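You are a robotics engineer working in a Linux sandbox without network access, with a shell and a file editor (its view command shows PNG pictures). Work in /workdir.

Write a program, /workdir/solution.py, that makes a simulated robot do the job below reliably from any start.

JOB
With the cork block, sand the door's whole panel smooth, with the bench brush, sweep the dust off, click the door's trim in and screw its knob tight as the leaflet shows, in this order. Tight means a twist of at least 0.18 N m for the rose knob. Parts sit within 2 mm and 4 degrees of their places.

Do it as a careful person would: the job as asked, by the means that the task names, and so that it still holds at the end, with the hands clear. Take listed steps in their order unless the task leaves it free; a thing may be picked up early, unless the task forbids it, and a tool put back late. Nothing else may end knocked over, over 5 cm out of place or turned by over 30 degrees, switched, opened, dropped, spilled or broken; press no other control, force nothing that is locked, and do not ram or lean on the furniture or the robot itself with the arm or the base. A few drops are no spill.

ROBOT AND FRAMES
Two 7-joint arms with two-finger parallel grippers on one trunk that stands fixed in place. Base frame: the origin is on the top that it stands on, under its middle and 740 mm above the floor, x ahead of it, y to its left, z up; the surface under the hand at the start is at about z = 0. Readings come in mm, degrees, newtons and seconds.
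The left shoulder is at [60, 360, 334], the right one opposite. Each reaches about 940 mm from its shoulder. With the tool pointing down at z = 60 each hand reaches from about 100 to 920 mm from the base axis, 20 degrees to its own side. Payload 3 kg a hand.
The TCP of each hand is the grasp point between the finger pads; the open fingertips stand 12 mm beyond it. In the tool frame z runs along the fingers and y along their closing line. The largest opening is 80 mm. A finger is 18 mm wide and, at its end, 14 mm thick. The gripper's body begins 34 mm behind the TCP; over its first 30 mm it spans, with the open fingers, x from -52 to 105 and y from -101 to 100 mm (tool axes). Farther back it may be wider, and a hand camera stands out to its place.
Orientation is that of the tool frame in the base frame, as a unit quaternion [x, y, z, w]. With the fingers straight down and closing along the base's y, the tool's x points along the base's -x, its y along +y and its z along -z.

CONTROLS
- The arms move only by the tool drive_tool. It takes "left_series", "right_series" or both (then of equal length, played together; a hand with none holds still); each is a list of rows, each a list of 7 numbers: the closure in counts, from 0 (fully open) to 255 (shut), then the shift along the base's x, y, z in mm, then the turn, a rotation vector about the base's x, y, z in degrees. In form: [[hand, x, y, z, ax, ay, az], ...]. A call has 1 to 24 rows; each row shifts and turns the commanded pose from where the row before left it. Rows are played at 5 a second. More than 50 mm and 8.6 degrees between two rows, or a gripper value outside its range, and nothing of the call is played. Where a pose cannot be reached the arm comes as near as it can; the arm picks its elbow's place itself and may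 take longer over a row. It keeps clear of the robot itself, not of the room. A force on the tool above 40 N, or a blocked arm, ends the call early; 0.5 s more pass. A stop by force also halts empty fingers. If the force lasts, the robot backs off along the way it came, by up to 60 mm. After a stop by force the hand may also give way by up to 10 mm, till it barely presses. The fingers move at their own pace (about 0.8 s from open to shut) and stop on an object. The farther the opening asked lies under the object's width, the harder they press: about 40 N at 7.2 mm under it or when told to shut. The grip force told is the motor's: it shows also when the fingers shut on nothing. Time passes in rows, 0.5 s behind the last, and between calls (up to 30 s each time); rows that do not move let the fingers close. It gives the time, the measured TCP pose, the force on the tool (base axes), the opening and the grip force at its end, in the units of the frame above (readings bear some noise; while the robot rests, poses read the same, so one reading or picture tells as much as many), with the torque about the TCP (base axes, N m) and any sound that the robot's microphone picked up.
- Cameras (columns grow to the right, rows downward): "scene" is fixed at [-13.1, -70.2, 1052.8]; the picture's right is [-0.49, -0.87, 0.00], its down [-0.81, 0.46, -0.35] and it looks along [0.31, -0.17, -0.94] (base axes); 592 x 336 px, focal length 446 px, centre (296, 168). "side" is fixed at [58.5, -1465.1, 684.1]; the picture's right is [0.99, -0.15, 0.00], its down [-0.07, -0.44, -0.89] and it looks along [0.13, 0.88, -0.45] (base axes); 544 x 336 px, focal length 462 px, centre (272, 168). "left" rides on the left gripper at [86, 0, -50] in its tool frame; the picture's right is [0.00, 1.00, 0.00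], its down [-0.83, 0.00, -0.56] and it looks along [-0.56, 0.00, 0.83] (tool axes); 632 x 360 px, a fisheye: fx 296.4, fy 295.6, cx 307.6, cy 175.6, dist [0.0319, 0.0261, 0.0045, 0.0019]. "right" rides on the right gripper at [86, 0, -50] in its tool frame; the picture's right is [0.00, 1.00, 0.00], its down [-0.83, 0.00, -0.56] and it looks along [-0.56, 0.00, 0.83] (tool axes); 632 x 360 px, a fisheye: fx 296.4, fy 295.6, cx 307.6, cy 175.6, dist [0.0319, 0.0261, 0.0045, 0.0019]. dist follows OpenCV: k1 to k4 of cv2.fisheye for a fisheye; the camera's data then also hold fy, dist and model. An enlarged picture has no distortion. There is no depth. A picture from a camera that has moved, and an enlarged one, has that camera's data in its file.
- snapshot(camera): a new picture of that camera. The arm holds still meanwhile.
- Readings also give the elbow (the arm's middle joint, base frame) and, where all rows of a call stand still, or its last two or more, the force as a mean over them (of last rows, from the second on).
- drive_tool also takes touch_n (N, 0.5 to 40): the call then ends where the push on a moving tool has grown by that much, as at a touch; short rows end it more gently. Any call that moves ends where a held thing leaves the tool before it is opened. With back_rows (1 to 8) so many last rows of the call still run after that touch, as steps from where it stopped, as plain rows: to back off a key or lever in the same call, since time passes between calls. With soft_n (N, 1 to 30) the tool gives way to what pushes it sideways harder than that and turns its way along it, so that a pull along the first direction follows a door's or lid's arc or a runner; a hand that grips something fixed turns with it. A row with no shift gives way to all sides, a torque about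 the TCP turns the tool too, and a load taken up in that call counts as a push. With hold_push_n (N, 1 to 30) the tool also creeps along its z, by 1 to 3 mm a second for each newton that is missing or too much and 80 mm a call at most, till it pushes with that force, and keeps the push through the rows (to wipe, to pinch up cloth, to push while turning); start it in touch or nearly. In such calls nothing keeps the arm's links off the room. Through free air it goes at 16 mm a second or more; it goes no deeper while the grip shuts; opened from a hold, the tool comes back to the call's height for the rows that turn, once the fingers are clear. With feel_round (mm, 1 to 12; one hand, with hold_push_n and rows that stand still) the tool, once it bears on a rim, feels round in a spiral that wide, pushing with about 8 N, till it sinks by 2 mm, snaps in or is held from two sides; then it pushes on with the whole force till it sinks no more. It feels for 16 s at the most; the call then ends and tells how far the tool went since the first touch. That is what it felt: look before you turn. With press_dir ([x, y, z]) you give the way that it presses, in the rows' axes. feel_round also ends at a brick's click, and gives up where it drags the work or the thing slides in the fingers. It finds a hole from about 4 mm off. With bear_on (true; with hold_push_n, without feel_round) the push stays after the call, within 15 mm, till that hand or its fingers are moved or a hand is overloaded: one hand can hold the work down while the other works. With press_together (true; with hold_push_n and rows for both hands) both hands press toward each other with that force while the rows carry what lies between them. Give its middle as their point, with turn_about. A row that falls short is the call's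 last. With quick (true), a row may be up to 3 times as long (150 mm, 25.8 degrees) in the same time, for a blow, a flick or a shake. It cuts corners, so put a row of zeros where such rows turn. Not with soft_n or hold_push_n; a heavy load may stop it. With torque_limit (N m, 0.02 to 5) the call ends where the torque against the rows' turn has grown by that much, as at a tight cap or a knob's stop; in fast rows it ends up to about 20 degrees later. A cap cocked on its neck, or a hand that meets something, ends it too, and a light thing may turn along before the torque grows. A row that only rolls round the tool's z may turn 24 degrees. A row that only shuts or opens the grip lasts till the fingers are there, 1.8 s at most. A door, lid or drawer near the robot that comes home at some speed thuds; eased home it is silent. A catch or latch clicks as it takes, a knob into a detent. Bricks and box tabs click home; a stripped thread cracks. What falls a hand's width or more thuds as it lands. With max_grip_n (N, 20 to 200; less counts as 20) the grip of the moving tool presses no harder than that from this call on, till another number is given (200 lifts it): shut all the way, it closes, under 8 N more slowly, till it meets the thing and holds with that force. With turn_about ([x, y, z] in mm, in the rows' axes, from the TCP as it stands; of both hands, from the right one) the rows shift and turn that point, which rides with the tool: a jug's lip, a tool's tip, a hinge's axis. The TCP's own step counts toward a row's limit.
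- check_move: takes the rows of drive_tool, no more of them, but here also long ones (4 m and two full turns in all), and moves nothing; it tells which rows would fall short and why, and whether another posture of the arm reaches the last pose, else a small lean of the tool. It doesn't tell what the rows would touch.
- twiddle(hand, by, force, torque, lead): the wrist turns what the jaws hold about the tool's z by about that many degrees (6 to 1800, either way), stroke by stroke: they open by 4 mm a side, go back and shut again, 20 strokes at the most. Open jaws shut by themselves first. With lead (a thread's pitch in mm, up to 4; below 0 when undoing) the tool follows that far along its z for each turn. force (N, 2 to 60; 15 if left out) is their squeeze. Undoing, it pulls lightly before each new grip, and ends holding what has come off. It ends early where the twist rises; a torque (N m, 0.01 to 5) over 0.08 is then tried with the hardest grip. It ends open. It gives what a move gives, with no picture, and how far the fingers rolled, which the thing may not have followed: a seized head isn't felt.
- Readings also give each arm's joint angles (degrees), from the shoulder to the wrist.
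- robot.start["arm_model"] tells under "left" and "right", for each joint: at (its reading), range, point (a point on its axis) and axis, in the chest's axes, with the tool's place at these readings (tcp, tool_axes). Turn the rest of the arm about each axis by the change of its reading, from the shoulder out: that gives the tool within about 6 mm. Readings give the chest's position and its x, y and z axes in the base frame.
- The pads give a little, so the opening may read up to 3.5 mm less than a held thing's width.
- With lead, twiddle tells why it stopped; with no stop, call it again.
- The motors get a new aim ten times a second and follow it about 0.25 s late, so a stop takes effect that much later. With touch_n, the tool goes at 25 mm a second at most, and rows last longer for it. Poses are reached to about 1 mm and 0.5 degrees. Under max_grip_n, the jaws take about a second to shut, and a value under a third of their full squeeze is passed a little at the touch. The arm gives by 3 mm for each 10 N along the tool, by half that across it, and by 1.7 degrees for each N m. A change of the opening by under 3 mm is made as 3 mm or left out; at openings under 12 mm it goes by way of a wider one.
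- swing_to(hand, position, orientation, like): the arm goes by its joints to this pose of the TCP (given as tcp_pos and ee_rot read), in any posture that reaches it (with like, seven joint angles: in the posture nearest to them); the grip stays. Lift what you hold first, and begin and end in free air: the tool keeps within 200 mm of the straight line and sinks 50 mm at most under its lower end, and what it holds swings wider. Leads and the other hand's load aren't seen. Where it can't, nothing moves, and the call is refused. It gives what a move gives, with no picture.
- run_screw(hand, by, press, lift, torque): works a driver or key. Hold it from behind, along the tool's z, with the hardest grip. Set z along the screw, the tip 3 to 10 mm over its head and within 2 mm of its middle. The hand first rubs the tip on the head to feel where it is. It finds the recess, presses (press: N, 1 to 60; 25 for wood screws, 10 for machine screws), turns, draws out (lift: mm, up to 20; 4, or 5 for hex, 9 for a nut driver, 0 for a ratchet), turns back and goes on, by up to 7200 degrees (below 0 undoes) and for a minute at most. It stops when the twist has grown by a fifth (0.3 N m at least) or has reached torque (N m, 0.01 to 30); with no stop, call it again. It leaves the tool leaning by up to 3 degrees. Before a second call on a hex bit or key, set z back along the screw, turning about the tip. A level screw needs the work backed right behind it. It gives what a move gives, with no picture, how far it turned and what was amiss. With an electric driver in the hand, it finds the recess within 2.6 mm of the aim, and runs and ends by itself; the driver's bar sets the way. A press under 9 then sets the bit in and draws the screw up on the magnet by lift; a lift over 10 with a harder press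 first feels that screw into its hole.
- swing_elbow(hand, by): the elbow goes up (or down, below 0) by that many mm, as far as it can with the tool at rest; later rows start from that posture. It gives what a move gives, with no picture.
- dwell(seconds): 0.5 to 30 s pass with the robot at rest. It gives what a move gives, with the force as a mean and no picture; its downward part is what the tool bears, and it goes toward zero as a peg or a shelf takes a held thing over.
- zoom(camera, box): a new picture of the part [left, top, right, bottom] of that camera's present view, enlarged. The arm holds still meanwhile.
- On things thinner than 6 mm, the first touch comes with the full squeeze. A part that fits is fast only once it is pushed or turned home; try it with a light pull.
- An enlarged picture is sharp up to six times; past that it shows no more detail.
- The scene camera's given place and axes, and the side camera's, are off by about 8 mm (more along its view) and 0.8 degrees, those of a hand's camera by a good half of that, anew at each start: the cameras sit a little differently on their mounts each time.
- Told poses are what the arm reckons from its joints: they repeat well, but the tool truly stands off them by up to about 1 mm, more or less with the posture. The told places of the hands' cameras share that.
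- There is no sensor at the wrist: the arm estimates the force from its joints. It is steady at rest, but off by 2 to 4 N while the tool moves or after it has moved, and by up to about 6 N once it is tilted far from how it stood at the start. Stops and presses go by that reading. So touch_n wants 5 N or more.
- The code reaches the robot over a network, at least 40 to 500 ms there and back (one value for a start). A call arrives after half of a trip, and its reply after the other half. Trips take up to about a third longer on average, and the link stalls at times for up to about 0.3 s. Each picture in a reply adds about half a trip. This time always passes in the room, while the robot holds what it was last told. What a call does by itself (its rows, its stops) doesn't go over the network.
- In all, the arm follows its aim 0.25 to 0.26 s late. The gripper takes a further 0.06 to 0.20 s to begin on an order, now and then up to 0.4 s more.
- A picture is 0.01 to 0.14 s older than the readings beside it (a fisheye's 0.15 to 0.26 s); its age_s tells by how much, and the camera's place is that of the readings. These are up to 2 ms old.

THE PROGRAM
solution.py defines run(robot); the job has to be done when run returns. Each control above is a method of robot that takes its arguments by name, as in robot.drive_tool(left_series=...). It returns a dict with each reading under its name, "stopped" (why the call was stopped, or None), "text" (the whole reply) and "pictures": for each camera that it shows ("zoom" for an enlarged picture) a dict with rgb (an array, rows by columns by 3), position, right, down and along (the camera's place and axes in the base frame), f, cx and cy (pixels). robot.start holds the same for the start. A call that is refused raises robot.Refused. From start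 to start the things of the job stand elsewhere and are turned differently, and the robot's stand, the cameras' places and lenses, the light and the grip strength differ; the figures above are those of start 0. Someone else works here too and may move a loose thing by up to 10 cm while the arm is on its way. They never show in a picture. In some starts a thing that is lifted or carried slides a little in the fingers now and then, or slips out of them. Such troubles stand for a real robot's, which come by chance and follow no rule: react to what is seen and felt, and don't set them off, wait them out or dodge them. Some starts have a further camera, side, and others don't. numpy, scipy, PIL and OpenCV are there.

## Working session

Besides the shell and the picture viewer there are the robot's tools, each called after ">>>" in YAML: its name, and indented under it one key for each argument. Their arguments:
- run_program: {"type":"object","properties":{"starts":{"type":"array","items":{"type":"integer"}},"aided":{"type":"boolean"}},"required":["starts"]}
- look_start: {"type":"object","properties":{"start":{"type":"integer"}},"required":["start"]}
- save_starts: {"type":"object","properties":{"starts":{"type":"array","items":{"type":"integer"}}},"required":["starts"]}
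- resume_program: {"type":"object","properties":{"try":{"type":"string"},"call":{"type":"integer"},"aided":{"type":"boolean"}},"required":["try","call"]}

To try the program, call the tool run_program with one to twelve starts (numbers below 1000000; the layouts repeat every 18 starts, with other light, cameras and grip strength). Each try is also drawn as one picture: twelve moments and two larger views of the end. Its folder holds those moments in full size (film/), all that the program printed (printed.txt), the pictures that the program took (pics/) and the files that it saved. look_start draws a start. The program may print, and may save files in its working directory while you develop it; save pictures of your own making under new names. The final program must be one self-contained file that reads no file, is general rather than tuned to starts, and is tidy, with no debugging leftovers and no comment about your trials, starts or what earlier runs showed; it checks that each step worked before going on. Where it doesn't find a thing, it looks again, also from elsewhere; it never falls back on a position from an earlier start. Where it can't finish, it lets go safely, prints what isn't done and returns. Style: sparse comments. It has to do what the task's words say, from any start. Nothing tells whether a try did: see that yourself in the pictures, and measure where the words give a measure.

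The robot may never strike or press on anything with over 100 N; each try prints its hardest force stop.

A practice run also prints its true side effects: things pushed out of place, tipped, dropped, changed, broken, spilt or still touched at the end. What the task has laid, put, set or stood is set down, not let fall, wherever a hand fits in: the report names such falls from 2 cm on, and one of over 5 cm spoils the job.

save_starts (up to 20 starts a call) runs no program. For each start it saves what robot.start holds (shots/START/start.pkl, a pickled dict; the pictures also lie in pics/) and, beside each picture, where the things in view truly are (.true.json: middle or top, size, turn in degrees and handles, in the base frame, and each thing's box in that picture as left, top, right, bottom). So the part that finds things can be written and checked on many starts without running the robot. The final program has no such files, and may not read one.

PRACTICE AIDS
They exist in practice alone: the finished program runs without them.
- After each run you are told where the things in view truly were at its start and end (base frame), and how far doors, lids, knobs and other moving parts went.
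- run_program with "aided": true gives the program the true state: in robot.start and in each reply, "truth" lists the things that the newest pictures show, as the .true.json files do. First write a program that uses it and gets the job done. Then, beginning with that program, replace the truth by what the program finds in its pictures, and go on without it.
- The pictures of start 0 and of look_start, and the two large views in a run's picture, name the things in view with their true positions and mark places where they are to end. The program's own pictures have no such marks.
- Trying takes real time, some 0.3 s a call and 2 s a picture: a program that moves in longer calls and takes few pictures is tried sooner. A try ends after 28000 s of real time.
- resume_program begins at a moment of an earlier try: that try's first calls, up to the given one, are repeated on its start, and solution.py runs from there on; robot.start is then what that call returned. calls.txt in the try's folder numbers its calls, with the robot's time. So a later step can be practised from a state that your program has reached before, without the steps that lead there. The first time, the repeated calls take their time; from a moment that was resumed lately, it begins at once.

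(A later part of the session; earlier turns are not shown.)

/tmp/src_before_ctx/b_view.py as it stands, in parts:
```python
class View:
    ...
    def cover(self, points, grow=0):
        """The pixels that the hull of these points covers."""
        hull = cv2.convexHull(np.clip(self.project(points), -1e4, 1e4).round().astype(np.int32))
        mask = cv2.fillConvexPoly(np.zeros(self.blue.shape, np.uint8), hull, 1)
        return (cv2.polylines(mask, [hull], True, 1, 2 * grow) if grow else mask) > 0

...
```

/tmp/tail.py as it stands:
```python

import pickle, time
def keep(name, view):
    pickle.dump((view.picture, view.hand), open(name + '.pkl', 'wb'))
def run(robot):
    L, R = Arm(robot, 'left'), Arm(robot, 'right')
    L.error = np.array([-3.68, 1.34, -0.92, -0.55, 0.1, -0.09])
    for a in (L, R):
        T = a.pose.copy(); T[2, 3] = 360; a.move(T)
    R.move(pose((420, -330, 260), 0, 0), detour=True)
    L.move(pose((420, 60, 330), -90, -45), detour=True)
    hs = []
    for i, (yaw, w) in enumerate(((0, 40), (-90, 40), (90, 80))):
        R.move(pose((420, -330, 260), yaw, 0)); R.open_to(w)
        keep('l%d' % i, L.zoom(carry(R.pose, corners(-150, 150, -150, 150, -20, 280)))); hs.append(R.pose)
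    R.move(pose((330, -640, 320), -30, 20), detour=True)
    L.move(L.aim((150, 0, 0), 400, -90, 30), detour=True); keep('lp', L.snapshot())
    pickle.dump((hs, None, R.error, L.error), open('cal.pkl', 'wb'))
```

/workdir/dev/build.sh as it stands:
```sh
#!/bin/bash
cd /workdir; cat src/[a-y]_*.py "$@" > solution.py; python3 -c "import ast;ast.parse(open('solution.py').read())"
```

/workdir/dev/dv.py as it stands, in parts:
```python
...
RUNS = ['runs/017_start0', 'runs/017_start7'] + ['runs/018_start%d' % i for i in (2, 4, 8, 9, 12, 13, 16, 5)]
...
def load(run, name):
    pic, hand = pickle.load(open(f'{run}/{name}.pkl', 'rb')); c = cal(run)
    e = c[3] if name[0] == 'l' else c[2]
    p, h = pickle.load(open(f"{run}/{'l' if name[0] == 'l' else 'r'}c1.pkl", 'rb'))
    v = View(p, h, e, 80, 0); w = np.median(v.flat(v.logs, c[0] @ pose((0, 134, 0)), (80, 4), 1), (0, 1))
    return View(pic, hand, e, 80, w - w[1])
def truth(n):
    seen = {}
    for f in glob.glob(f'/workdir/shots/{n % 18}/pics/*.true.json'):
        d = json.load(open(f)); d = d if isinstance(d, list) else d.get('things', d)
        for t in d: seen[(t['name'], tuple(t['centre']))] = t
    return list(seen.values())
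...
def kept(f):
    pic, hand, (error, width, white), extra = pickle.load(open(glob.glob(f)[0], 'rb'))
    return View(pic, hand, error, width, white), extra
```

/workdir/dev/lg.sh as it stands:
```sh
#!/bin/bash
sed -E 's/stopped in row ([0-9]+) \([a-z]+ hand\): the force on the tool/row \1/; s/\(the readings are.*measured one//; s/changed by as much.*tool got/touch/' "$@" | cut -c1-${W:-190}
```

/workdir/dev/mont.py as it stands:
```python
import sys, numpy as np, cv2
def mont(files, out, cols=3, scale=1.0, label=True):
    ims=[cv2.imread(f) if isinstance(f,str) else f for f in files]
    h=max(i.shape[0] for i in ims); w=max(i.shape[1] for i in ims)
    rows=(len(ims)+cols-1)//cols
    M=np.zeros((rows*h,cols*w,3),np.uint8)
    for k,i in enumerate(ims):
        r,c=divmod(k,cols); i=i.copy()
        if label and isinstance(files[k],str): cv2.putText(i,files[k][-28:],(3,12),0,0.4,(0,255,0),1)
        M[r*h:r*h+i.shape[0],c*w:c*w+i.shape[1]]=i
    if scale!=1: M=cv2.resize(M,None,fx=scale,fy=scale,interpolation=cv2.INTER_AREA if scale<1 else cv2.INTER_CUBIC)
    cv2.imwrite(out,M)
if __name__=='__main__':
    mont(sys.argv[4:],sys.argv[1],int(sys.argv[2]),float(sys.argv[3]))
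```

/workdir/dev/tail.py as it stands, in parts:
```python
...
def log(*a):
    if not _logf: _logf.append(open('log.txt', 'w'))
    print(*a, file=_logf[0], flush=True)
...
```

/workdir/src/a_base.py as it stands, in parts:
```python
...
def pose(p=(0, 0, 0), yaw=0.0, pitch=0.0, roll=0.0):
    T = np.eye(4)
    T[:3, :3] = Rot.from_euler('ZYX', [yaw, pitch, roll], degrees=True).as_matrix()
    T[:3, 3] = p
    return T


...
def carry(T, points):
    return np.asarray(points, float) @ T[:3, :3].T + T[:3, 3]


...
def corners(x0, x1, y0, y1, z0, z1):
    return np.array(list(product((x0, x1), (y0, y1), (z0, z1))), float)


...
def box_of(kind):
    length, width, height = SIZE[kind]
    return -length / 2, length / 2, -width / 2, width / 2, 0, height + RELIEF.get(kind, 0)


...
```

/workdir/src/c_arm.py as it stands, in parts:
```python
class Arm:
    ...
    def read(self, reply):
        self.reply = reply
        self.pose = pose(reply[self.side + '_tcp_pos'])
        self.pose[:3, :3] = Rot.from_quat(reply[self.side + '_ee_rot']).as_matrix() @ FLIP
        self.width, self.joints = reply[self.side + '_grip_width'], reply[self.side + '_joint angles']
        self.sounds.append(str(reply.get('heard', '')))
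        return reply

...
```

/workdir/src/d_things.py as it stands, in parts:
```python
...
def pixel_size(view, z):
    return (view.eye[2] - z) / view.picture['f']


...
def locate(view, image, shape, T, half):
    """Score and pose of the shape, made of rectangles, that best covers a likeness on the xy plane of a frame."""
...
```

```bash
cd /workdir; nproc; cat dev/dv.py; ls runs/037_start7 | head -80; ls runs/037_start13 | head -80; ls /tmp/*.py
```

```text
2
import sys, glob, pickle, json
import numpy as np, cv2
sys.path.insert(0, '/workdir/dev')
from mont import mont
exec(''.join(open(f).read() for f in sorted(glob.glob('/workdir/src/[a-y]_*.py'))))
np.set_printoptions(precision=2, suppress=True, linewidth=170)
RUNS = ['runs/017_start0', 'runs/017_start7'] + ['runs/018_start%d' % i for i in (2, 4, 8, 9, 12, 13, 16, 5)]
def cal(run): return pickle.load(open(run + '/cal.pkl', 'rb'))
def load(run, name):
    pic, hand = pickle.load(open(f'{run}/{name}.pkl', 'rb')); c = cal(run)
    e = c[3] if name[0] == 'l' else c[2]
    p, h = pickle.load(open(f"{run}/{'l' if name[0] == 'l' else 'r'}c1.pkl", 'rb'))
    v = View(p, h, e, 80, 0); w = np.median(v.flat(v.logs, c[0] @ pose((0, 134, 0)), (80, 4), 1), (0, 1))
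    return View(pic, hand, e, 80, w - w[1])
def truth(n):
    seen = {}
    for f in glob.glob(f'/workdir/shots/{n % 18}/pics/*.true.json'):
        d = json.load(open(f)); d = d if isinstance(d, list) else d.get('things', d)
        for t in d: seen[(t['name'], tuple(t['centre']))] = t
    return list(seen.values())
def bgr(v): return v.rgb[..., ::-1].copy()
def kept(f):
    pic, hand, (error, width, white), extra = pickle.load(open(glob.glob(f)[0], 'rb'))
    return View(pic, hand, error, width, white), extra
001_calibrate.pkl
002_calibrate.pkl
003_calibrate.pkl
004_calibrate.pkl
005_calibrate.pkl
006_calibrate.pkl
007_calibrate.pkl
008_calibrate.pkl
009_calibrate.pkl
010_calibrate.pkl
011_survey.pkl
012_survey.pkl
013_take.pkl
014_look.pkl
015_look.pkl
016_look.pkl
017_look.pkl
018_survey.pkl
019_take.pkl
020_sight.pkl
021_survey.pkl
022_take.pkl
023_look.pkl
024_look.pkl
025_look.pkl
026_look.pkl
027_look.pkl
028_look.pkl
029_survey.pkl
030_take.pkl
031_sight.pkl
032_survey.pkl
033_take.pkl
034_look.pkl
035_look.pkl
036_look.pkl
037_look.pkl
038_survey.pkl
039_take.pkl
040_sight.pkl
041_survey.pkl
042_take.pkl
043_look.pkl
044_look.pkl
045_look.pkl
046_look.pkl
047_survey.pkl
048_take.pkl
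049_sight.pkl
calls.txt
film
film.png
log.txt
pics
printed.txt
solution.py
state_000.pkl
state_058.pkl
state_088.pkl
state_131.pkl
state_193.pkl
state_253.pkl
state_296.pkl
state_349.pkl
state_375.pkl
001_calibrate.pkl
002_calibrate.pkl
003_calibrate.pkl
004_calibrate.pkl
005_calibrate.pkl
006_calibrate.pkl
007_calibrate.pkl
008_calibrate.pkl
009_calibrate.pkl
010_calibrate.pkl
011_survey.pkl
012_take.pkl
013_sight.pkl
014_survey.pkl
015_take.pkl
016_look.pkl
017_look.pkl
018_look.pkl
019_look.pkl
020_survey.pkl
021_take.pkl
022_look.pkl
023_look.pkl
024_look.pkl
025_look.pkl
026_survey.pkl
027_take.pkl
028_survey.pkl
029_survey.pkl
030_survey.pkl
031_survey.pkl
032_survey.pkl
033_survey.pkl
034_survey.pkl
calls.txt
film
film.png
log.txt
pics
printed.txt
solution.py
state_000.pkl
state_034.pkl
state_085.pkl
state_153.pkl
state_181.pkl
/tmp/a.py
/tmp/b.py
/tmp/b2.py
/tmp/b3.py
/tmp/b4.py
/tmp/b5.py
/tmp/b6.py
/tmp/c.py
/tmp/d.py
/tmp/e.py
/tmp/k.py
/tmp/p.py
/tmp/s.py
/tmp/s2.py
/tmp/s3.py
/tmp/tail.py
/tmp/z.py
```

```bash
cd /workdir; cat /tmp/b6.py; cat /tmp/b5.py; ls runs/*/ -d; ls runs/018_start2
```

```text
exec(open('/workdir/dev/dv.py').read())
for run in ['026_start22','026_start27','027_start21','027_start35']:
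    fs=sorted(glob.glob('runs/%s/*survey.pkl'%run))
    for f in (fs[0],fs[4]):
        v,ex=kept(f); p=find_leaflets(v,ex[2]); p=p[p[:,2]<1]
        print(f[5:-11],v.eye.round(),' '.join('%d:%d'%(q[1],q[0]) for q in p[::7]))
xs=[(t['centre'][0],t['name'],n,t['centre'][1]) for n in range(18) for t in truth(n) if 'leaflet' not in t['name']]
print(sorted(set(xs))[-12:])
exec(open('/workdir/dev/dv.py').read())
for run in RUNS:
    if not glob.glob(run+'/tz.pkl'): continue
    n=int(run.split('start')[1]); v=load(run,'tz'); out=[]
    for k,nm in zip(TOOLS,('cork','brush')):
        c=[t for t in truth(n) if nm in t['name']][0]['centre']; z=SIZE[k][2]-3
        im=likeness(v,k,0); sh=[box_of(k)[:4]]
        st=locate(v,im,sh,pose((c[0],c[1],z)),90)[0]
        im[v.cover(carry(pose(c),corners(-60,60,-60,60,0,20)))]=0
        out.append('%s %.2f/%.2f'%(nm,st,locate(v,im,sh,pose((*v.eye[:2],z)),400)[0]))
    print(run,v.eye.round(),round(v.picture['f']),*out)
runs/002_start0/
runs/003_start0/
runs/004_start0/
runs/005_start0/
runs/006_start0/
runs/007_start0/
runs/008_start0/
runs/009_start0/
runs/010_start0/
runs/011_start0/
runs/012_start0/
runs/013_start0/
runs/014_start0/
runs/015_start0/
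runs/016_start0/
runs/016_start7/
runs/017_start0/
runs/017_start7/
runs/018_start12/
runs/018_start13/
runs/018_start16/
runs/018_start2/
runs/018_start4/
runs/018_start5/
runs/018_start8/
runs/018_start9/
runs/019_start0/
runs/020_start0/
runs/021_start0/
runs/022_start1/
runs/023_start1/
runs/024_start1/
runs/025_start1/
runs/026_start22/
runs/026_start27/
runs/027_start21/
runs/027_start35/
runs/028_start21/
runs/029_start21/
runs/030_start21/
runs/031_start21/
runs/032_start21/
runs/033_start21/
runs/034_start21/
runs/035_start21/
runs/036_start21/
runs/037_start13/
runs/037_start7/
cal.pkl
calls.txt
film
film.png
lc1.pkl
lc2.pkl
lc3.pkl
lc4.pkl
ls.pkl
lz.pkl
pics
printed.txt
rc1.pkl
rc2.pkl
rc3.pkl
rc4.pkl
rc5.pkl
rc6.pkl
rs.pkl
solution.py
ts.pkl
tz.pkl
```

```bash
cd /workdir; cat > /tmp/b7.py <<'E'
exec(open('/workdir/dev/dv.py').read())
def like(v,floor,lo,hi,w):
    scale = 1 / pixel_size(v, floor)
    y = cv2.GaussianBlur(v.yellow, (0, 0), 1.5 * scale)
    return np.float32(np.exp(-((y - np.clip(y,lo,hi)) / w) ** 2) * (v.warm > 0.35) * ~v.hidden)
VAR=[(0.13,0.13,0.055),(0.13,0.17,0.055),(0.13,0.2,0.045),(0.125,0.22,0.04)]
sh=[box_of('brush')[:4]]
for run in RUNS:
    if not glob.glob(run+'/tz.pkl'): continue
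    n=int(run.split('start')[1]); v=load(run,'tz'); out=[]
    c=[t for t in truth(n) if 'brush' in t['name']][0]['centre']; z=47
    for var in VAR:
        im=like(v,0,*var)
        st=locate(v,im,sh,pose((c[0],c[1],z)),90)[0]
        im[v.cover(carry(pose(c),corners(-60,60,-60,60,0,20)))]=0
        out.append('%.2f/%.2f'%(st,locate(v,im,sh,pose((*v.eye[:2],z)),400)[0]))
    print(run,*out)
for f in sorted(glob.glob('runs/037_start13/02[4-7]_*.pkl'))+sorted(glob.glob('runs/037_start13/011_*.pkl')):
    v,ex=kept(f); out=[]
    for var in VAR:
        im=like(v,30,*var); s,T=locate(v,im,sh,pose((*v.eye[:2],77)),400)
        out.append('%.2f %s'%(s,T[:2,3].round()))
    print(f,*out)
E
python3 /tmp/b7.py; W=165 dev/lg.sh runs/037_start13/log.txt | grep -v "swing\|press [12][05] \|settle\|SHORT\|heard snap\|took" | sed -E 's/ F\[[^]]*\]//; s/ q\[.*//' | tail -32
```

```text
runs/017_start0 0.75/0.44 0.75/0.53 0.73/0.53 0.75/0.54
runs/017_start7 0.73/0.45 0.78/0.51 0.77/0.54 0.78/0.55
runs/018_start2 0.80/0.46 0.82/0.58 0.82/0.62 0.83/0.63
runs/018_start4 0.76/0.53 0.76/0.62 0.72/0.62 0.74/0.63
runs/018_start8 0.75/0.51 0.76/0.58 0.73/0.58 0.75/0.60
runs/018_start9 0.76/0.46 0.79/0.52 0.78/0.54 0.79/0.54
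runs/018_start12 0.76/0.46 0.77/0.57 0.73/0.54 0.75/0.55
runs/018_start13 0.82/0.49 0.83/0.53 0.81/0.57 0.82/0.57
runs/018_start16 0.80/0.45 0.80/0.53 0.77/0.51 0.79/0.52
runs/018_start5 0.72/0.51 0.72/0.58 0.68/0.58 0.71/0.59
runs/037_start13/024_look.pkl 0.66 [ 361. -283.] 0.66 [ 361. -283.] 0.58 [ 361. -283.] 0.60 [ 361. -283.]
runs/037_start13/025_look.pkl 0.66 [ 361. -283.] 0.66 [ 361. -283.] 0.57 [ 361. -283.] 0.59 [ 361. -283.]
runs/037_start13/026_survey.pkl 0.62 [ 362. -283.] 0.62 [ 362. -283.] 0.53 [ 363. -283.] 0.55 [ 363. -283.]
runs/037_start13/027_take.pkl 0.83 [ 361. -281.] 0.85 [ 361. -281.] 0.82 [ 361. -281.] 0.83 [ 361. -281.]
runs/037_start13/011_survey.pkl 0.65 [ 404. -581.] 0.65 [ 404. -581.] 0.59 [ 404. -582.] 0.60 [ 404. -582.]
  picked up [ 0.  0. 16.] [ 0. 43.] dz 0.3 r t212 p[ 361.4 -283.3   71.9] a[89.8 43.  -0.1] w29.7
  lowered 12.0 r t216 p[ 360.3 -288.5   57.4] a[89.8 21.1  0.2] w29.7
    sink True 11.4 r t232 p[ 335.7 -446.1   63.1] a[ 60.  -24.9  -0.3] w29.7
True
([335.0, -447.0, 49.0], 32.0, 0)
#### drop brush (330, -260, 70) 45 0
plan brush right cost 2 at [ 405. -580.    0.] 26 grip [ 0.  0. 41.] [ 0. 20.] 54 to [ 330. -260.] 0
== call 153 t273 retrieve brush
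     score 0.57 [ 310. -221.]
     score 0.66 [ 309. -221.]
  seek brush [ 308.6 -220.7   30.1] 2 upright
     truth ([310.0, -220.0, 55.0], 3.0, 0)
  picked up [ 0.  0. 28.] [ 0. 20.] dz 0.1 r t298 p[ 308.9 -221.4   83.7] a[ 2.1 20.3  0.1] w35.4
  lowered 0.3 r t306 p[ 360.1 -283.6   58.7] a[90.1 19.8 -0.1] w35.4
     score 0.67 [ 361. -284.]
     score 0.63 [ 361. -285.]
  seek brush [ 360.9 -284.7   30. ] 90 upright
     truth ([360.0, -283.0, 55.0], 90.0, 0)
== call 181 t320 step
plan brush left cost 6 at [ 362. -283.   30.] -90 grip [ 0.  0. 40.] [ 0. 10.] 54 to [ 335. -284.] -0
   note ['left hand out of reach, approached as far as the arm can: row 5 (row 5: the arm is stretched; short by 10.0 mm and 4.0 degrees)']
   note ['left hand out of reach, approached as far as the arm can: row 7 (row 7: the arm is stretched; short by 4.0 mm and 1.0 degrees)']
   note ['left hand out of reach, approached as far as the arm can: row 3 (row 3: the arm is stretched; short by 3.0 mm and 1.0 degrees)']
   note ['left hand out of reach, approached as far as the arm can: row 7 (row 7: the arm is stretched; short by 4.0 mm and 1.0 degrees)']
   note ['left hand out of reach, approached as far as the arm can: row 11 (row 11: the arm is stretched; short by 4.0 mm and 1.0 degrees)']
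   note ['left hand out of reach, approached as far as the arm can: row 3 (row 3: the arm is stretched; short by 4.0 mm and 1.0 degrees)']
   note ['left hand out of reach, approached as far as the arm can: row 3 (row 3: the arm is stretched; short by 3.0 mm and 1.0 degrees)']
   note ['left hand out of reach, approached as far as the arm can: row 3 (row 3: the arm is stretched; short by 4.0 mm and 1.0 degrees)']
  lowered 52.1 l t370 p[ 363.6 -353.4   91.9] a[-51.6   8.9  -0.3] w35.7
True
#### drop cork block (200, -400, 60) 0 0
   note ['left hand out of reach, approached as far as the arm can: row 2 (row 2: the arm is stretched; short by 23.0 mm and 0.0 degrees)']
```

```bash
cd /workdir; cat > dev/cl.sh <<'E'
#!/bin/bash
W=${W:-150} /workdir/dev/lg.sh "$@" | grep -v "swing\|press [12][05] \|settle\|SHORT\|heard snap\|took" | sed -E 's/ F\[[^]]*\]//; s/ q\[.*//'
E
cat > dev/tl.sh <<'E'
#!/bin/bash
# only the unusual
for d in "$@"; do echo "#### $d"; W=${W:-170} /workdir/dev/lg.sh $d/log.txt | grep -E "TROUBLE|STOP|note|seek|panel|tighten|sink False|retrieve|heard [^s]|feel_round" | sed -E 's/ F\[[^]]*\]//; s/ q\[.*//'; tail -1 $d/log.txt | cut -c1-80; tail -3 $d/printed.txt | cut -c1-200; done
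E
chmod +x dev/cl.sh dev/tl.sh; dev/build.sh dev/tail.py
```

```text
(no output)
```

>>> run_program:
  starts: [19,20]

```text
start 19: the program ran to its end; ended at 1246 s after 585 calls; force stops 4, the hardest at 40 N; side effects: none; picture: runs/038_start19/film.png
truly, at the start (base frame, mm): cork block middle [337.0, -560.0, 20.0], turned 4.0 degrees; rough door paint middle [335.0, -284.0, 31.0], turned -90.0 degrees; bench brush middle [310.0, -656.0, 25.0], turned -3.0 degrees; door dust middle [335.0, -284.0, 31.0], turned -90.0 degrees; leaf backplate middle [487.0, -629.0, 6.0], turned -90.0 degrees; corner rose middle [293.0, 111.0, 10.0], turned -114.0 degrees; corner rose middle [346.0, 38.0, 10.0], turned -109.0 degrees; corner rose middle [523.0, 116.0, 10.0], turned -129.0 degrees; corner rose middle [409.0, 86.0, 10.0], turned -64.0 degrees; long beading strip middle [352.0, -74.0, 8.0], turned -5.0 degrees; long beading strip middle [414.0, -20.0, 8.0], turned -2.0 degrees; short beading strip middle [209.0, 19.0, 8.0], turned -81.0 degrees; short beading strip middle [175.0, 81.0, 8.0], turned -63.0 degrees; rose knob middle [464.0, -559.0, 33.0], turned -66.0 degrees; door leaflet middle [581.0, -269.0, 133.0], turned -90.0 degrees; knob holder middle [464.0, -559.0, 13.0], turned -66.0 degrees
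truly, at the end (base frame, mm): cork block middle [338.0, -562.0, 20.0], turned 3.0 degrees; rough door paint middle [335.0, -284.0, 31.0], turned -90.0 degrees; bench brush middle [310.0, -656.0, 25.0], turned -3.0 degrees; door dust middle [335.0, -284.0, 31.0], turned -90.0 degrees; leaf backplate middle [335.0, -447.0, 30.0], turned -90.0 degrees; corner rose middle [409.0, -396.0, 35.0], turned -90.0 degrees; corner rose middle [261.0, -172.0, 35.0], turned -90.0 degrees; corner rose middle [409.0, -172.0, 35.0], turned 90.0 degrees; corner rose middle [261.0, -396.0, 35.0], turned -90.0 degrees; long beading strip middle [409.0, -284.0, 33.0], turned -90.0 degrees; long beading strip middle [261.0, -284.0, 33.0], turned -90.0 degrees; short beading strip middle [335.0, -396.0, 33.0], turned -90.0 degrees; short beading strip middle [335.0, -172.0, 33.0], turned -90.0 degrees; rose knob middle [335.0, -447.0, 43.0], turned -84.0 degrees; foam roller middle [385.0, 570.0, 50.0], turned 0.0 degrees; knob holder middle [464.0, -559.0, 13.0], turned -66.0 degrees
Trouble: the fingers did not close on the rose
Trouble: the rose did not go into its pocket
The job is done.

start 20: the program ran to its end; ended at 1009 s after 528 calls; force stops 2, the hardest at 40 N; side effects: none; picture: runs/038_start20/film.png
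truly, at the start (base frame, mm): cork block middle [289.0, -582.0, 20.0], turned 18.0 degrees; rough door paint middle [335.0, -284.0, 31.0], turned -90.0 degrees; bench brush middle [304.0, -669.0, 25.0], turned -5.0 degrees; door dust middle [335.0, -284.0, 31.0], turned -90.0 degrees; leaf backplate middle [421.0, -576.0, 6.0], turned -103.0 degrees; corner rose middle [293.0, 89.0, 10.0], turned -112.0 degrees; corner rose middle [378.0, 44.0, 10.0], turned -105.0 degrees; corner rose middle [521.0, 82.0, 10.0], turned -129.0 degrees; corner rose middle [441.0, 45.0, 10.0], turned -61.0 degrees; long beading strip middle [319.0, -77.0, 8.0], turned -4.0 degrees; long beading strip middle [395.0, -7.0, 8.0], turned -2.0 degrees; short beading strip middle [162.0, 25.0, 8.0], turned -102.0 degrees; short beading strip middle [202.0, -37.0, 8.0], turned -95.0 degrees; rose knob middle [505.0, -575.0, 33.0], turned -87.0 degrees; door leaflet middle [592.0, -255.0, 133.0], turned -93.0 degrees; knob holder middle [505.0, -575.0, 13.0], turned -87.0 degrees
truly, at the end (base frame, mm): cork block middle [290.0, -583.0, 20.0], turned 19.0 degrees; rough door paint middle [335.0, -284.0, 31.0], turned -90.0 degrees; bench brush middle [304.0, -670.0, 25.0], turned -6.0 degrees; door dust middle [335.0, -284.0, 31.0], turned -90.0 degrees; leaf backplate middle [335.0, -447.0, 30.0], turned -90.0 degrees; corner rose middle [261.0, -172.0, 35.0], turned -90.0 degrees; corner rose middle [409.0, -172.0, 35.0], turned -90.0 degrees; corner rose middle [409.0, -396.0, 35.0], turned -90.0 degrees; corner rose middle [261.0, -396.0, 35.0], turned -90.0 degrees; long beading strip middle [409.0, -284.0, 33.0], turned -90.0 degrees; long beading strip middle [261.0, -284.0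, 33.0], turned -90.0 degrees; short beading strip middle [335.0, -172.0, 33.0], turned -90.0 degrees; short beading strip middle [335.0, -396.0, 33.0], turned -90.0 degrees; rose knob middle [335.0, -447.0, 43.0], turned -107.0 degrees; foam roller middle [385.0, 570.0, 50.0], turned 0.0 degrees; ribbed sleeve middle [395.0, 670.0, 48.0], turned 0.0 degrees
Trouble: the fingers did not close on the long strip
The job is done.
```

```bash
cd /workdir; dev/tl.sh runs/038_start19 runs/038_start20
```

```text
#### runs/038_start19
  panel [0.1 2.8]
  panel [ 0.1 -0. ]
   STOP row 9 passed its limit at 40 N  r t344 p[ 409.1 -394.8   45.2] a[89.7 20.  -0.2] w29.2
TROUBLE Failed('the fingers did not close on the rose') r t384 p[345.3  39.6  19.1] a[70.4 20.1 -0.3] w0.0
== call 183 t387 retrieve rose
  seek rose [441.1  22.9  -0. ] 66 upright
  seek rose [ 362.6 -282.5   30. ] 90 upright
   STOP row 10 passed its limit at 40 N  r t484 p[ 261.6 -171.4   45.4] a[-0.2 19.8 -0.3] w29.2
   STOP stopped in row 3 (right hand): it sank and bears again, or is held from two sides; the commanded pose is now the measured one r t489 p[ 262.7 -172.1   44.9] a[ 0.
   note ['the right tool went since the first touch: [0.7, -0.5, 0.0]']
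    press 9 {'feel_round': 3} r t489 p[ 262.7 -172.1   44.9] a[ 0.1 20.2  0. ] w29.2
   STOP stopped in row 3 (right hand): it sank and bears again, or is held from two sides; the commanded pose is now the measured one r t569 p[ 409.  -170.8   44.2] a[89.
   note ['the right tool went since the first touch: [-0.6, -0.3, 0.0]']
    press 9 {'feel_round': 3} r t569 p[ 409.  -170.8   44.2] a[89.9  9.2 -0.1] w29.2
    sink False 1.1 r t569 p[ 409.  -170.8   44.2] a[89.9  9.2 -0.1] w29.2
   STOP row 9 passed its limit at 40 N  r t581 p[ 409.3 -170.4   44.2] a[90.  10.1 -0.6] w29.2
   STOP stopped in row 3 (right hand): it sank and bears again, or is held from two sides; the commanded pose is now the measured one r t586 p[ 409.1 -170.9   44.1] a[90.
   note ['the right tool went since the first touch: [-0.3, -0.5, 0.0]']
    press 9 {'feel_round': 3} r t586 p[ 409.1 -170.9   44.1] a[90.   9.7 -0.5] w29.2
    sink False 1.1 r t586 p[ 409.1 -170.9   44.1] a[90.   9.7 -0.5] w29.2
   STOP row 3 passed its limit at 40 N  r t608 p[ 408.8 -171.    44.1] a[90.   8.4 -0.7] w29.2
   note ['the right tool went since the first touch: [-0.6, -0.4, -0.1]']
    press 9 {'feel_round': 3} r t608 p[ 408.8 -171.    44.1] a[90.   8.4 -0.7] w29.2
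    sink False 1.2 r t608 p[ 408.8 -171.    44.1] a[90.   8.4 -0.7] w29.2
TROUBLE Failed('the rose did not go into its pocket') r t610 p[ 408.4 -171.3   63.9] a[90.   8.5 -0.7] w29.2
== call 294 t626 retrieve rose
  seek rose [522.7 116.1  -0. ] 54 upright
  seek rose [ 361.6 -282.5   30. ] 90 upright
   STOP stopped in row 3 (right hand): it sank and bears again, or is held from two sides; the commanded pose is now the measured one r t735 p[ 409.9 -171.8   45.1] a[ 0.
   note ['the right tool went since the first touch: [0.2, -0.8, 0.1]']
    press 9 {'feel_round': 3} r t735 p[ 409.9 -171.8   45.1] a[ 0.1 20.   0.1] w29.2
   STOP stopped in row 4 (right hand): the torque grew by the amount asked; the commanded pose is now the measured one r t1215 p[ 334.9 -446.9   61. ] a[17.2  0.2  0.1] F
   STOP the twist at the wrist rose to the torque asked for r t1229 p[ 334.9 -446.6   60.8] a[14.3  0.1  0.1] w46.0
   note ['fingers rolled: 2.0', 'strokes: 2']
    tighten True r t1229 p[ 334.9 -446.6   60.8] a[14.3  0.1  0.1] w46.0
== call 584 t1242 <lambda>
Trouble: the fingers did not close on the rose
Trouble: the rose did not go into its pocket
The job is done.
#### runs/038_start20
  panel [0.2 1.9]
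  panel [ 0.1 -0.5]
   STOP stopped in row 3 (right hand): it sank and bears again, or is held from two sides; the commanded pose is now the measured one r t263 p[ 261.9 -397.    45.3] a[ 0.
   note ['the right tool went since the first touch: [-0.1, -0.7, 0.1]']
    press 9 {'feel_round': 3} r t263 p[ 261.9 -397.    45.3] a[ 0.7 27.7 -0.1] w29.1
   STOP row 3 passed its limit at 40 N  r t273 p[ 259.9 -395.7   60.7] a[ 0.3 28.1 -0.2] w0.2
   STOP stopped in row 3 (right hand): it sank and bears again, or is held from two sides; the commanded pose is now the measured one r t320 p[ 410.2 -397.2   45.2] a[ 0.
   note ['the right tool went since the first touch: [-0.3, -0.4, 0.0]']
    press 9 {'feel_round': 3} r t320 p[ 410.2 -397.2   45.2] a[ 0.6 20.4 -0.1] w29.0
    sink False 0.8 r t320 p[ 410.2 -397.2   45.2] a[ 0.6 20.4 -0.1] w29.0
   STOP stopped in row 3 (right hand): it sank and bears again, or is held from two sides; the commanded pose is now the measured one r t338 p[ 410.  -397.6   45.4] a[ 0.
   note ['the right tool went since the first touch: [-0.4, -0.7, 0.1]']
    press 9 {'feel_round': 3} r t338 p[ 410.  -397.6   45.4] a[ 0.  20.7  0. ] w29.0
    sink False 1.0 r t338 p[ 410.  -397.6   45.4] a[ 0.  20.7  0. ] w29.0
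   STOP stopped in row 3 (right hand): it sank and bears again, or is held from two sides; the commanded pose is now the measured one r t357 p[ 410.3 -397.3   45.2] a[-0.
   note ['the right tool went since the first touch: [-0.5, -0.6, 0.0]']
    press 9 {'feel_round': 3} r t357 p[ 410.3 -397.3   45.2] a[-0.  21.6 -0.1] w29.0
   STOP row 4 passed its limit at 40 N  r t415 p[ 262.  -175.8   60.2] a[90.5 20.1  0.5] w0.0
TROUBLE Failed('the fingers did not close on the long strip') l t512 p[381.   -6.2  16. ] a[-1.5  0.1 -0. ] w0.0
== call 275 t515 retrieve long strip
  seek long strip [463.2  35.   -0. ] 176 upright
  seek long strip [ 361.4 -285.6   30.1] 90 upright
   STOP stopped in row 3 (right hand): it sank and bears again, or is held from two sides; the commanded pose is now the measured one r t836 p[ 335.6 -446.8   44.2] a[-0.
   note ['the right tool went since the first touch: [-0.4, 0.7, 0.0]']
    press 9 {'feel_round': 3} r t836 p[ 335.6 -446.8   44.2] a[-0.5  9.4 -0.2] w27.0
   STOP stopped in row 3 (right hand): the torque grew by the amount asked; the commanded pose is now the measured one r t977 p[ 335.2 -447.1   61.9] a[39.2 -0.3  0. ] F[
   STOP the twist at the wrist rose to the torque asked for r t992 p[ 335.5 -447.    61.5] a[26.6 -0.3 -0.1] w46.1
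   note ['fingers rolled: 2.0', 'strokes: 2']
    tighten True r t992 p[ 335.5 -447.    61.5] a[26.6 -0.3 -0.1] w46.1
== call 527 t1006 <lambda>
Trouble: the fingers did not close on the long strip
The job is done.
```

View /workdir/runs/038_start19/film.png

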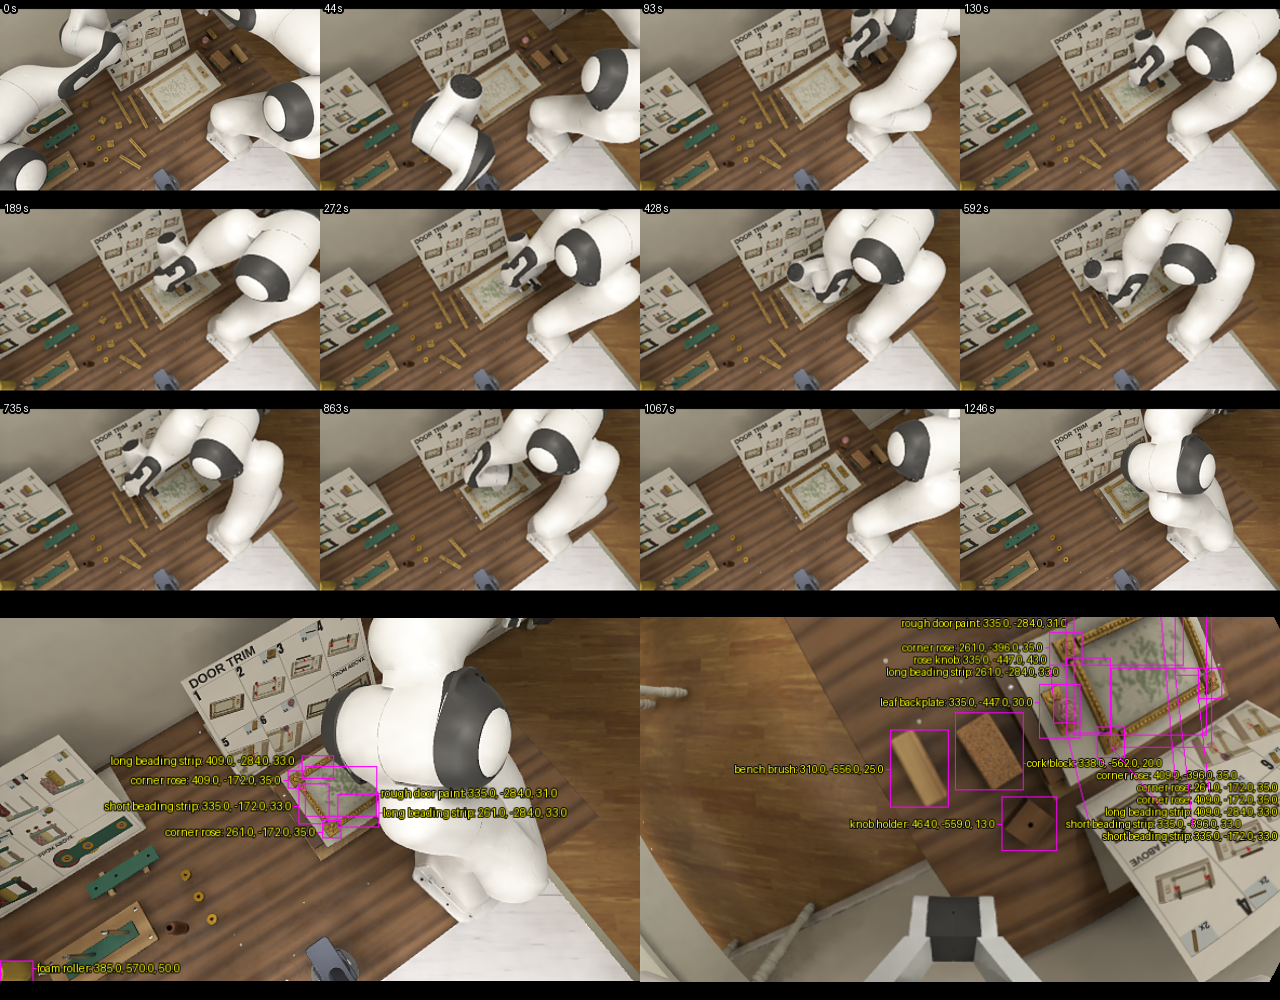

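```bash
cd /workdir; for r in 19 20; do echo "## $r"; W=190 dev/lg.sh runs/038_start$r/log.txt | grep -E "^door|^plan|sight|sink|settle|took" | sed -E 's/ q\[.*//' | awk '/plan rose/{p=1} /plan long/{p=0} /^door/{print} p' ; done
```

```text
## 19
door [ 335.63 -283.45   30.  ] [-0.01 -0.1  -0.01] [-0.66 -1.42 -3.16 -0.49 -0.19  0.89] [-1.43  3.58  5.48 -0.12  0.16 -0.13]
plan rose right cost 6 at [409.  87.  -0.] 26 grip [ 0.  0. 19.] [ 0. 28.] 48 to [ 262. -395.] -0
  took, close-up shift [0.6 0.2 0. ] r t264 p[409.3  87.8  44.2] a[25.5 28.3  0.1] F[-1  1 -2] w29.2
    sight part [ 0.22 -0.04  0.83] [ 0.25 -0.08  0.  ] mouth [ 0.42 -0.36 -0.04] [ 0.11  0.   -0.  ]
    settle miss [0.09 0.35 0.27] [-0.09  0.26 -0.04] z 51.2
    sink True 3.1 r t290 p[ 261.6 -395.6   45.1] a[-0.2 28.  -0.2] F[0 1 0] w29.2
plan rose right cost 2 at [292. 112.  -0.] -23 grip [ 0.  0. 18.] [90. 20.] 48 to [ 410. -395.] -0
  took, close-up shift [1.3 0.3 0. ] r t330 p[293.3 112.7  43. ] a[66.4 20.3  0.3] F[-1  1 -1] w29.2
    sight part [ 0.09 -0.17  0.84] [ 0.17 -0.15 -0.  ] mouth [-0.16  0.26  0.02] [ 0.05 -0.   -0.  ]
    settle miss [-0.27 -0.09 -0.44] [-0.17  0.02 -0.26] z 50.4
    sink True 2.2 r t344 p[ 409.1 -394.8   45.2] a[89.7 20.  -0.2] F[-2  1 -2] w29.2
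plan rose right cost 2 at [346.  39.  -0.] -18 grip [ 0.  0. 18.] [90. 20.] 48 to [ 262. -171.] -0
plan rose right cost 10 at [ 362. -283.   30.] 3 grip [ 0.  0. 18.] [ 0. 20.] 48 to [ 262. -171.] -0
  took, close-up shift [ 0.7 -0.4  0. ] r t466 p[ 361.9 -283.1   73.3] a[-0.5 20.2  0. ] F[-2  0  1] w29.2
    sight part [-0.25  0.02  0.87] [-0.14  0.12 -0.02] mouth [-0.12 -0.09 -0.11] [-0.1  0.   0. ]
    settle miss [0.16 0.15 0.04] [-0.19  0.03 -0.28] z 50.5
    sink True 2.6 r t489 p[ 262.7 -172.1   44.9] a[ 0.1 20.2  0. ] F[-1  3 -1] w29.2
plan rose right cost 2 at [525. 118.  -0.] -37 grip [ 0.  0. 17.] [90. 10.] 48 to [ 410. -171.] -0
  took, close-up shift [-0.6  0.2  0. ] r t539 p[524.2 117.8  41.2] a[51.1 10.3 -0. ] F[-1  1 -2] w29.2
    sight part [-0.02 -0.43  1.21] [-0.09  0.28  0.01] mouth [-0.13  0.39  0.02] [ 0.03 -0.   -0.  ]
    settle miss [-0.23 -0.06 -0.02] [0.42 0.12 0.19] z 48.3
    sink False 1.1 r t569 p[ 409.  -170.8   44.2] a[89.9  9.2 -0.1] F[-1  1  0] w29.2
    sight part [ 0.01 -0.12  0.08] [ 0.01  0.06 -0.01] mouth [-0.34  0.61  0.02] [ 0.05 -0.01 -0.  ]
    settle miss [ 0.01  0.09 -0.05] [-0.01  0.2  -0.19] z 48.2
    sink False 1.1 r t586 p[ 409.1 -170.9   44.1] a[90.   9.7 -0.5] F[-1  2  1] w29.2
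    sight part [-0.02 -0.04  0.04] [ 0.16  0.04 -0.  ] mouth [-0.31  0.29  0.11] [ 0.02 -0.   -0.  ]
    settle miss [ 0.07 -0.32 -0.59] [-0.11 -0.04  0.23] z 48.3
    sink False 1.2 r t608 p[ 408.8 -171.    44.1] a[90.   8.4 -0.7] F[ 0  2 -1] w29.2
plan rose right cost 10 at [ 362. -284.   30.] 5 grip [ 0.  0. 18.] [ 0. 20.] 48 to [ 410. -171.] -0
  took, close-up shift [0.4 0.4 0. ] r t720 p[ 362.6 -283.6   72.8] a[ 0.7 20.2 -0.1] F[-1  0 -1] w29.2
    sight part [0.   0.07 0.59] [-0.12  0.05  0.07] mouth [ 0.04 -0.08 -0.1 ] [-0.02 -0.    0.  ]
    settle miss [-0.21  0.2  -0.43] [-0.1  -0.26 -0.15] z 50.2
    sink True 2.1 r t735 p[ 409.9 -171.8   45.1] a[ 0.1 20.   0.1] F[-1  1 -1] w29.2
## 20
door [ 335.44 -284.66   30.  ] [ 0.2  -0.09 -0.13] [ 0.71  4.47  3.96 -0.56 -0.11  0.37] [-1.12  2.78 -7.09 -0.46  0.15  0.08]
plan rose right cost 7 at [442.  44.  -0.] 26 grip [ 0.  0. 19.] [ 0. 28.] 40 to [ 262. -397.] 0
  took, close-up shift [0.9 0.5 0. ] r t238 p[442.6  44.3  42.7] a[29.3 28.1  0.2] F[-1  0  0] w29.1
    sight part [-0.22  0.35  0.82] [-0.13 -0.06 -0.02] mouth [-0.14  1.   -0.05] [ 0.12  0.   -0.  ]
    settle miss [-0.04  0.24  0.75] [-0.24  0.16 -0.19] z 49.9
    sink True 1.6 r t263 p[ 261.9 -397.    45.3] a[ 0.7 27.7 -0.1] F[-2  2  1] w29.1
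plan rose right cost 2 at [523.  82.  -0.] -39 grip [ 0.  0. 18.] [ 0. 20.] 48 to [ 410. -396.] 0
  took, close-up shift [ 0.1 -0.8  0. ] r t300 p[523.5  81.1  43.5] a[-38.5  20.   -0.4] F[-1 -1  0] w29.0
    sight part [-1.11  0.05  2.88] [-0.33 -0.51  0.11] mouth [-0.38 -0.22 -0.07] [ 0.03 -0.   -0.  ]
    settle miss [-0.32 -0.11 -0.5 ] [ 0.07 -0.27 -0.01] z 49.0
    sink False 0.8 r t320 p[ 410.2 -397.2   45.2] a[ 0.6 20.4 -0.1] F[-1  1  2] w29.0
    sight part [ 0.26  0.09 -0.48] [ 0.02 -0.41  0.03] mouth [-0.54 -0.25 -0.12] [ 0.07 -0.   -0.  ]
    settle miss [-0.11  0.3   0.07] [-0.23  0.02 -0.26] z 49.4
    sink False 1.0 r t338 p[ 410.  -397.6   45.4] a[ 0.  20.7  0. ] F[-2  2  1] w29.0
    sight part [ 0.18  0.13 -0.11] [-0.08 -0.57  0.06] mouth [-0.37 -0.23 -0.1 ] [ 0.05 -0.   -0.  ]
    settle miss [0.24 0.09 0.05] [-0.07  0.16  0.19] z 49.6
    sink True 1.4 r t357 p[ 410.3 -397.3   45.2] a[-0.  21.6 -0.1] F[-2  0  2] w29.0
plan rose right cost 1 at [293.  88.  -0.] -22 grip [ 0.  0. 18.] [90. 20.] 48 to [ 261. -173.] 0
  took, close-up shift [1.2 1.7 0. ] r t394 p[293.9  89.4  43.1] a[68.5 19.9  0. ] F[ 1 -1  0] w29.0
    sight part [-0.38 -0.07  0.44] [-0.13 -0.21 -0.05] mouth [0.51 0.91 0.11] [-0. -0. -0.]
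    settle miss [-0.17  0.05 -0.4 ] [-0.04  0.04 -0.15] z 50.7
    sink True 2.6 r t407 p[ 261.6 -172.    45.1] a[90.3 20.1 -0. ] F[0 1 2] w29.0
plan rose right cost 2 at [381.  43.  -0.] -13 grip [ 0.  0. 18.] [90. 20.] 48 to [ 409. -172.] 0
  took, close-up shift [-0.9  0.7  0. ] r t443 p[380.4  43.3  43.6] a[75.8 20.4  0.1] F[ 0 -1 -1] w29.0
    sight part [-0.28  0.06  0.52] [ 0.12 -0.1  -0.04] mouth [ 0.45 -0.04 -0.01] [ 0.11 -0.   -0.  ]
    settle miss [ 0.13 -0.24  0.26] [ 0.11  0.04 -0.2 ] z 50.4
    sink True 2.3 r t461 p[ 410.2 -172.6   45.1] a[89.9 19.9 -0. ] F[0 0 4] w29.0
```

```bash
cd /workdir; for f in runs/0[23]*/log.txt; do grep -H -E "sink|went since" $f | sed -E 's/ F\[.*//; s/runs\///; s/\/log.txt: */ /; s/note ..the right tool went since the first touch:/feel/; s/ [rl] t[0-9]+ p//' ; done | awk '{k=$1; $1=""; if(k!=p){printf "\n%s:",k; p=k}; if($2=="sink") printf " %s%s", ($3=="True"?"":"F"), $4; else printf " <%s>", $NF}' | tr -d "]'"; echo
```

```text
022_start1: <0.5> <0.0>
026_start22: <-0.1> <-0.1> F-1.1[ <0.2> <0.1> F-0.1[ 2.9[ 3.1[ 2.9[ 2.6[ <-1.2> <-0.8> 1.6[ 3.4[ 2.6[ 3.3[ 2.8[ <-3.2> 3.0[ 12.1[
027_start21: 2.8[ 3.0[ 3.2[ 2.9[ 2.5[ 3.2[ 3.6[ 3.0[ 2.4[ 11.9[
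027_start35: 3.0[ 3.5[ 2.4[ 2.6[
033_start21: 3.1[ 3.2[
036_start21: 2.9[ 1.9[
037_start13: 2.4[ 11.4[
037_start7: 2.7[ 3.3[ 2.8[ 3.2[
038_start19: 3.1[ 2.2[ <0.0> 2.6[ <0.0> F1.1[ <0.0> F1.1[ <-0.1> F1.2[ <0.1> 2.1[ 2.4[ 2.9[ 3.0[ 3.1[ 3.3[ 11.8[
038_start20: <0.1> 1.6[ <0.0> F0.8[ <0.1> F1.0[ <0.0> 1.4[ 2.6[ 2.3[ 3.4[ 3.2[ 2.9[ 2.2[ <0.0> 1.6[ 12.0[
```

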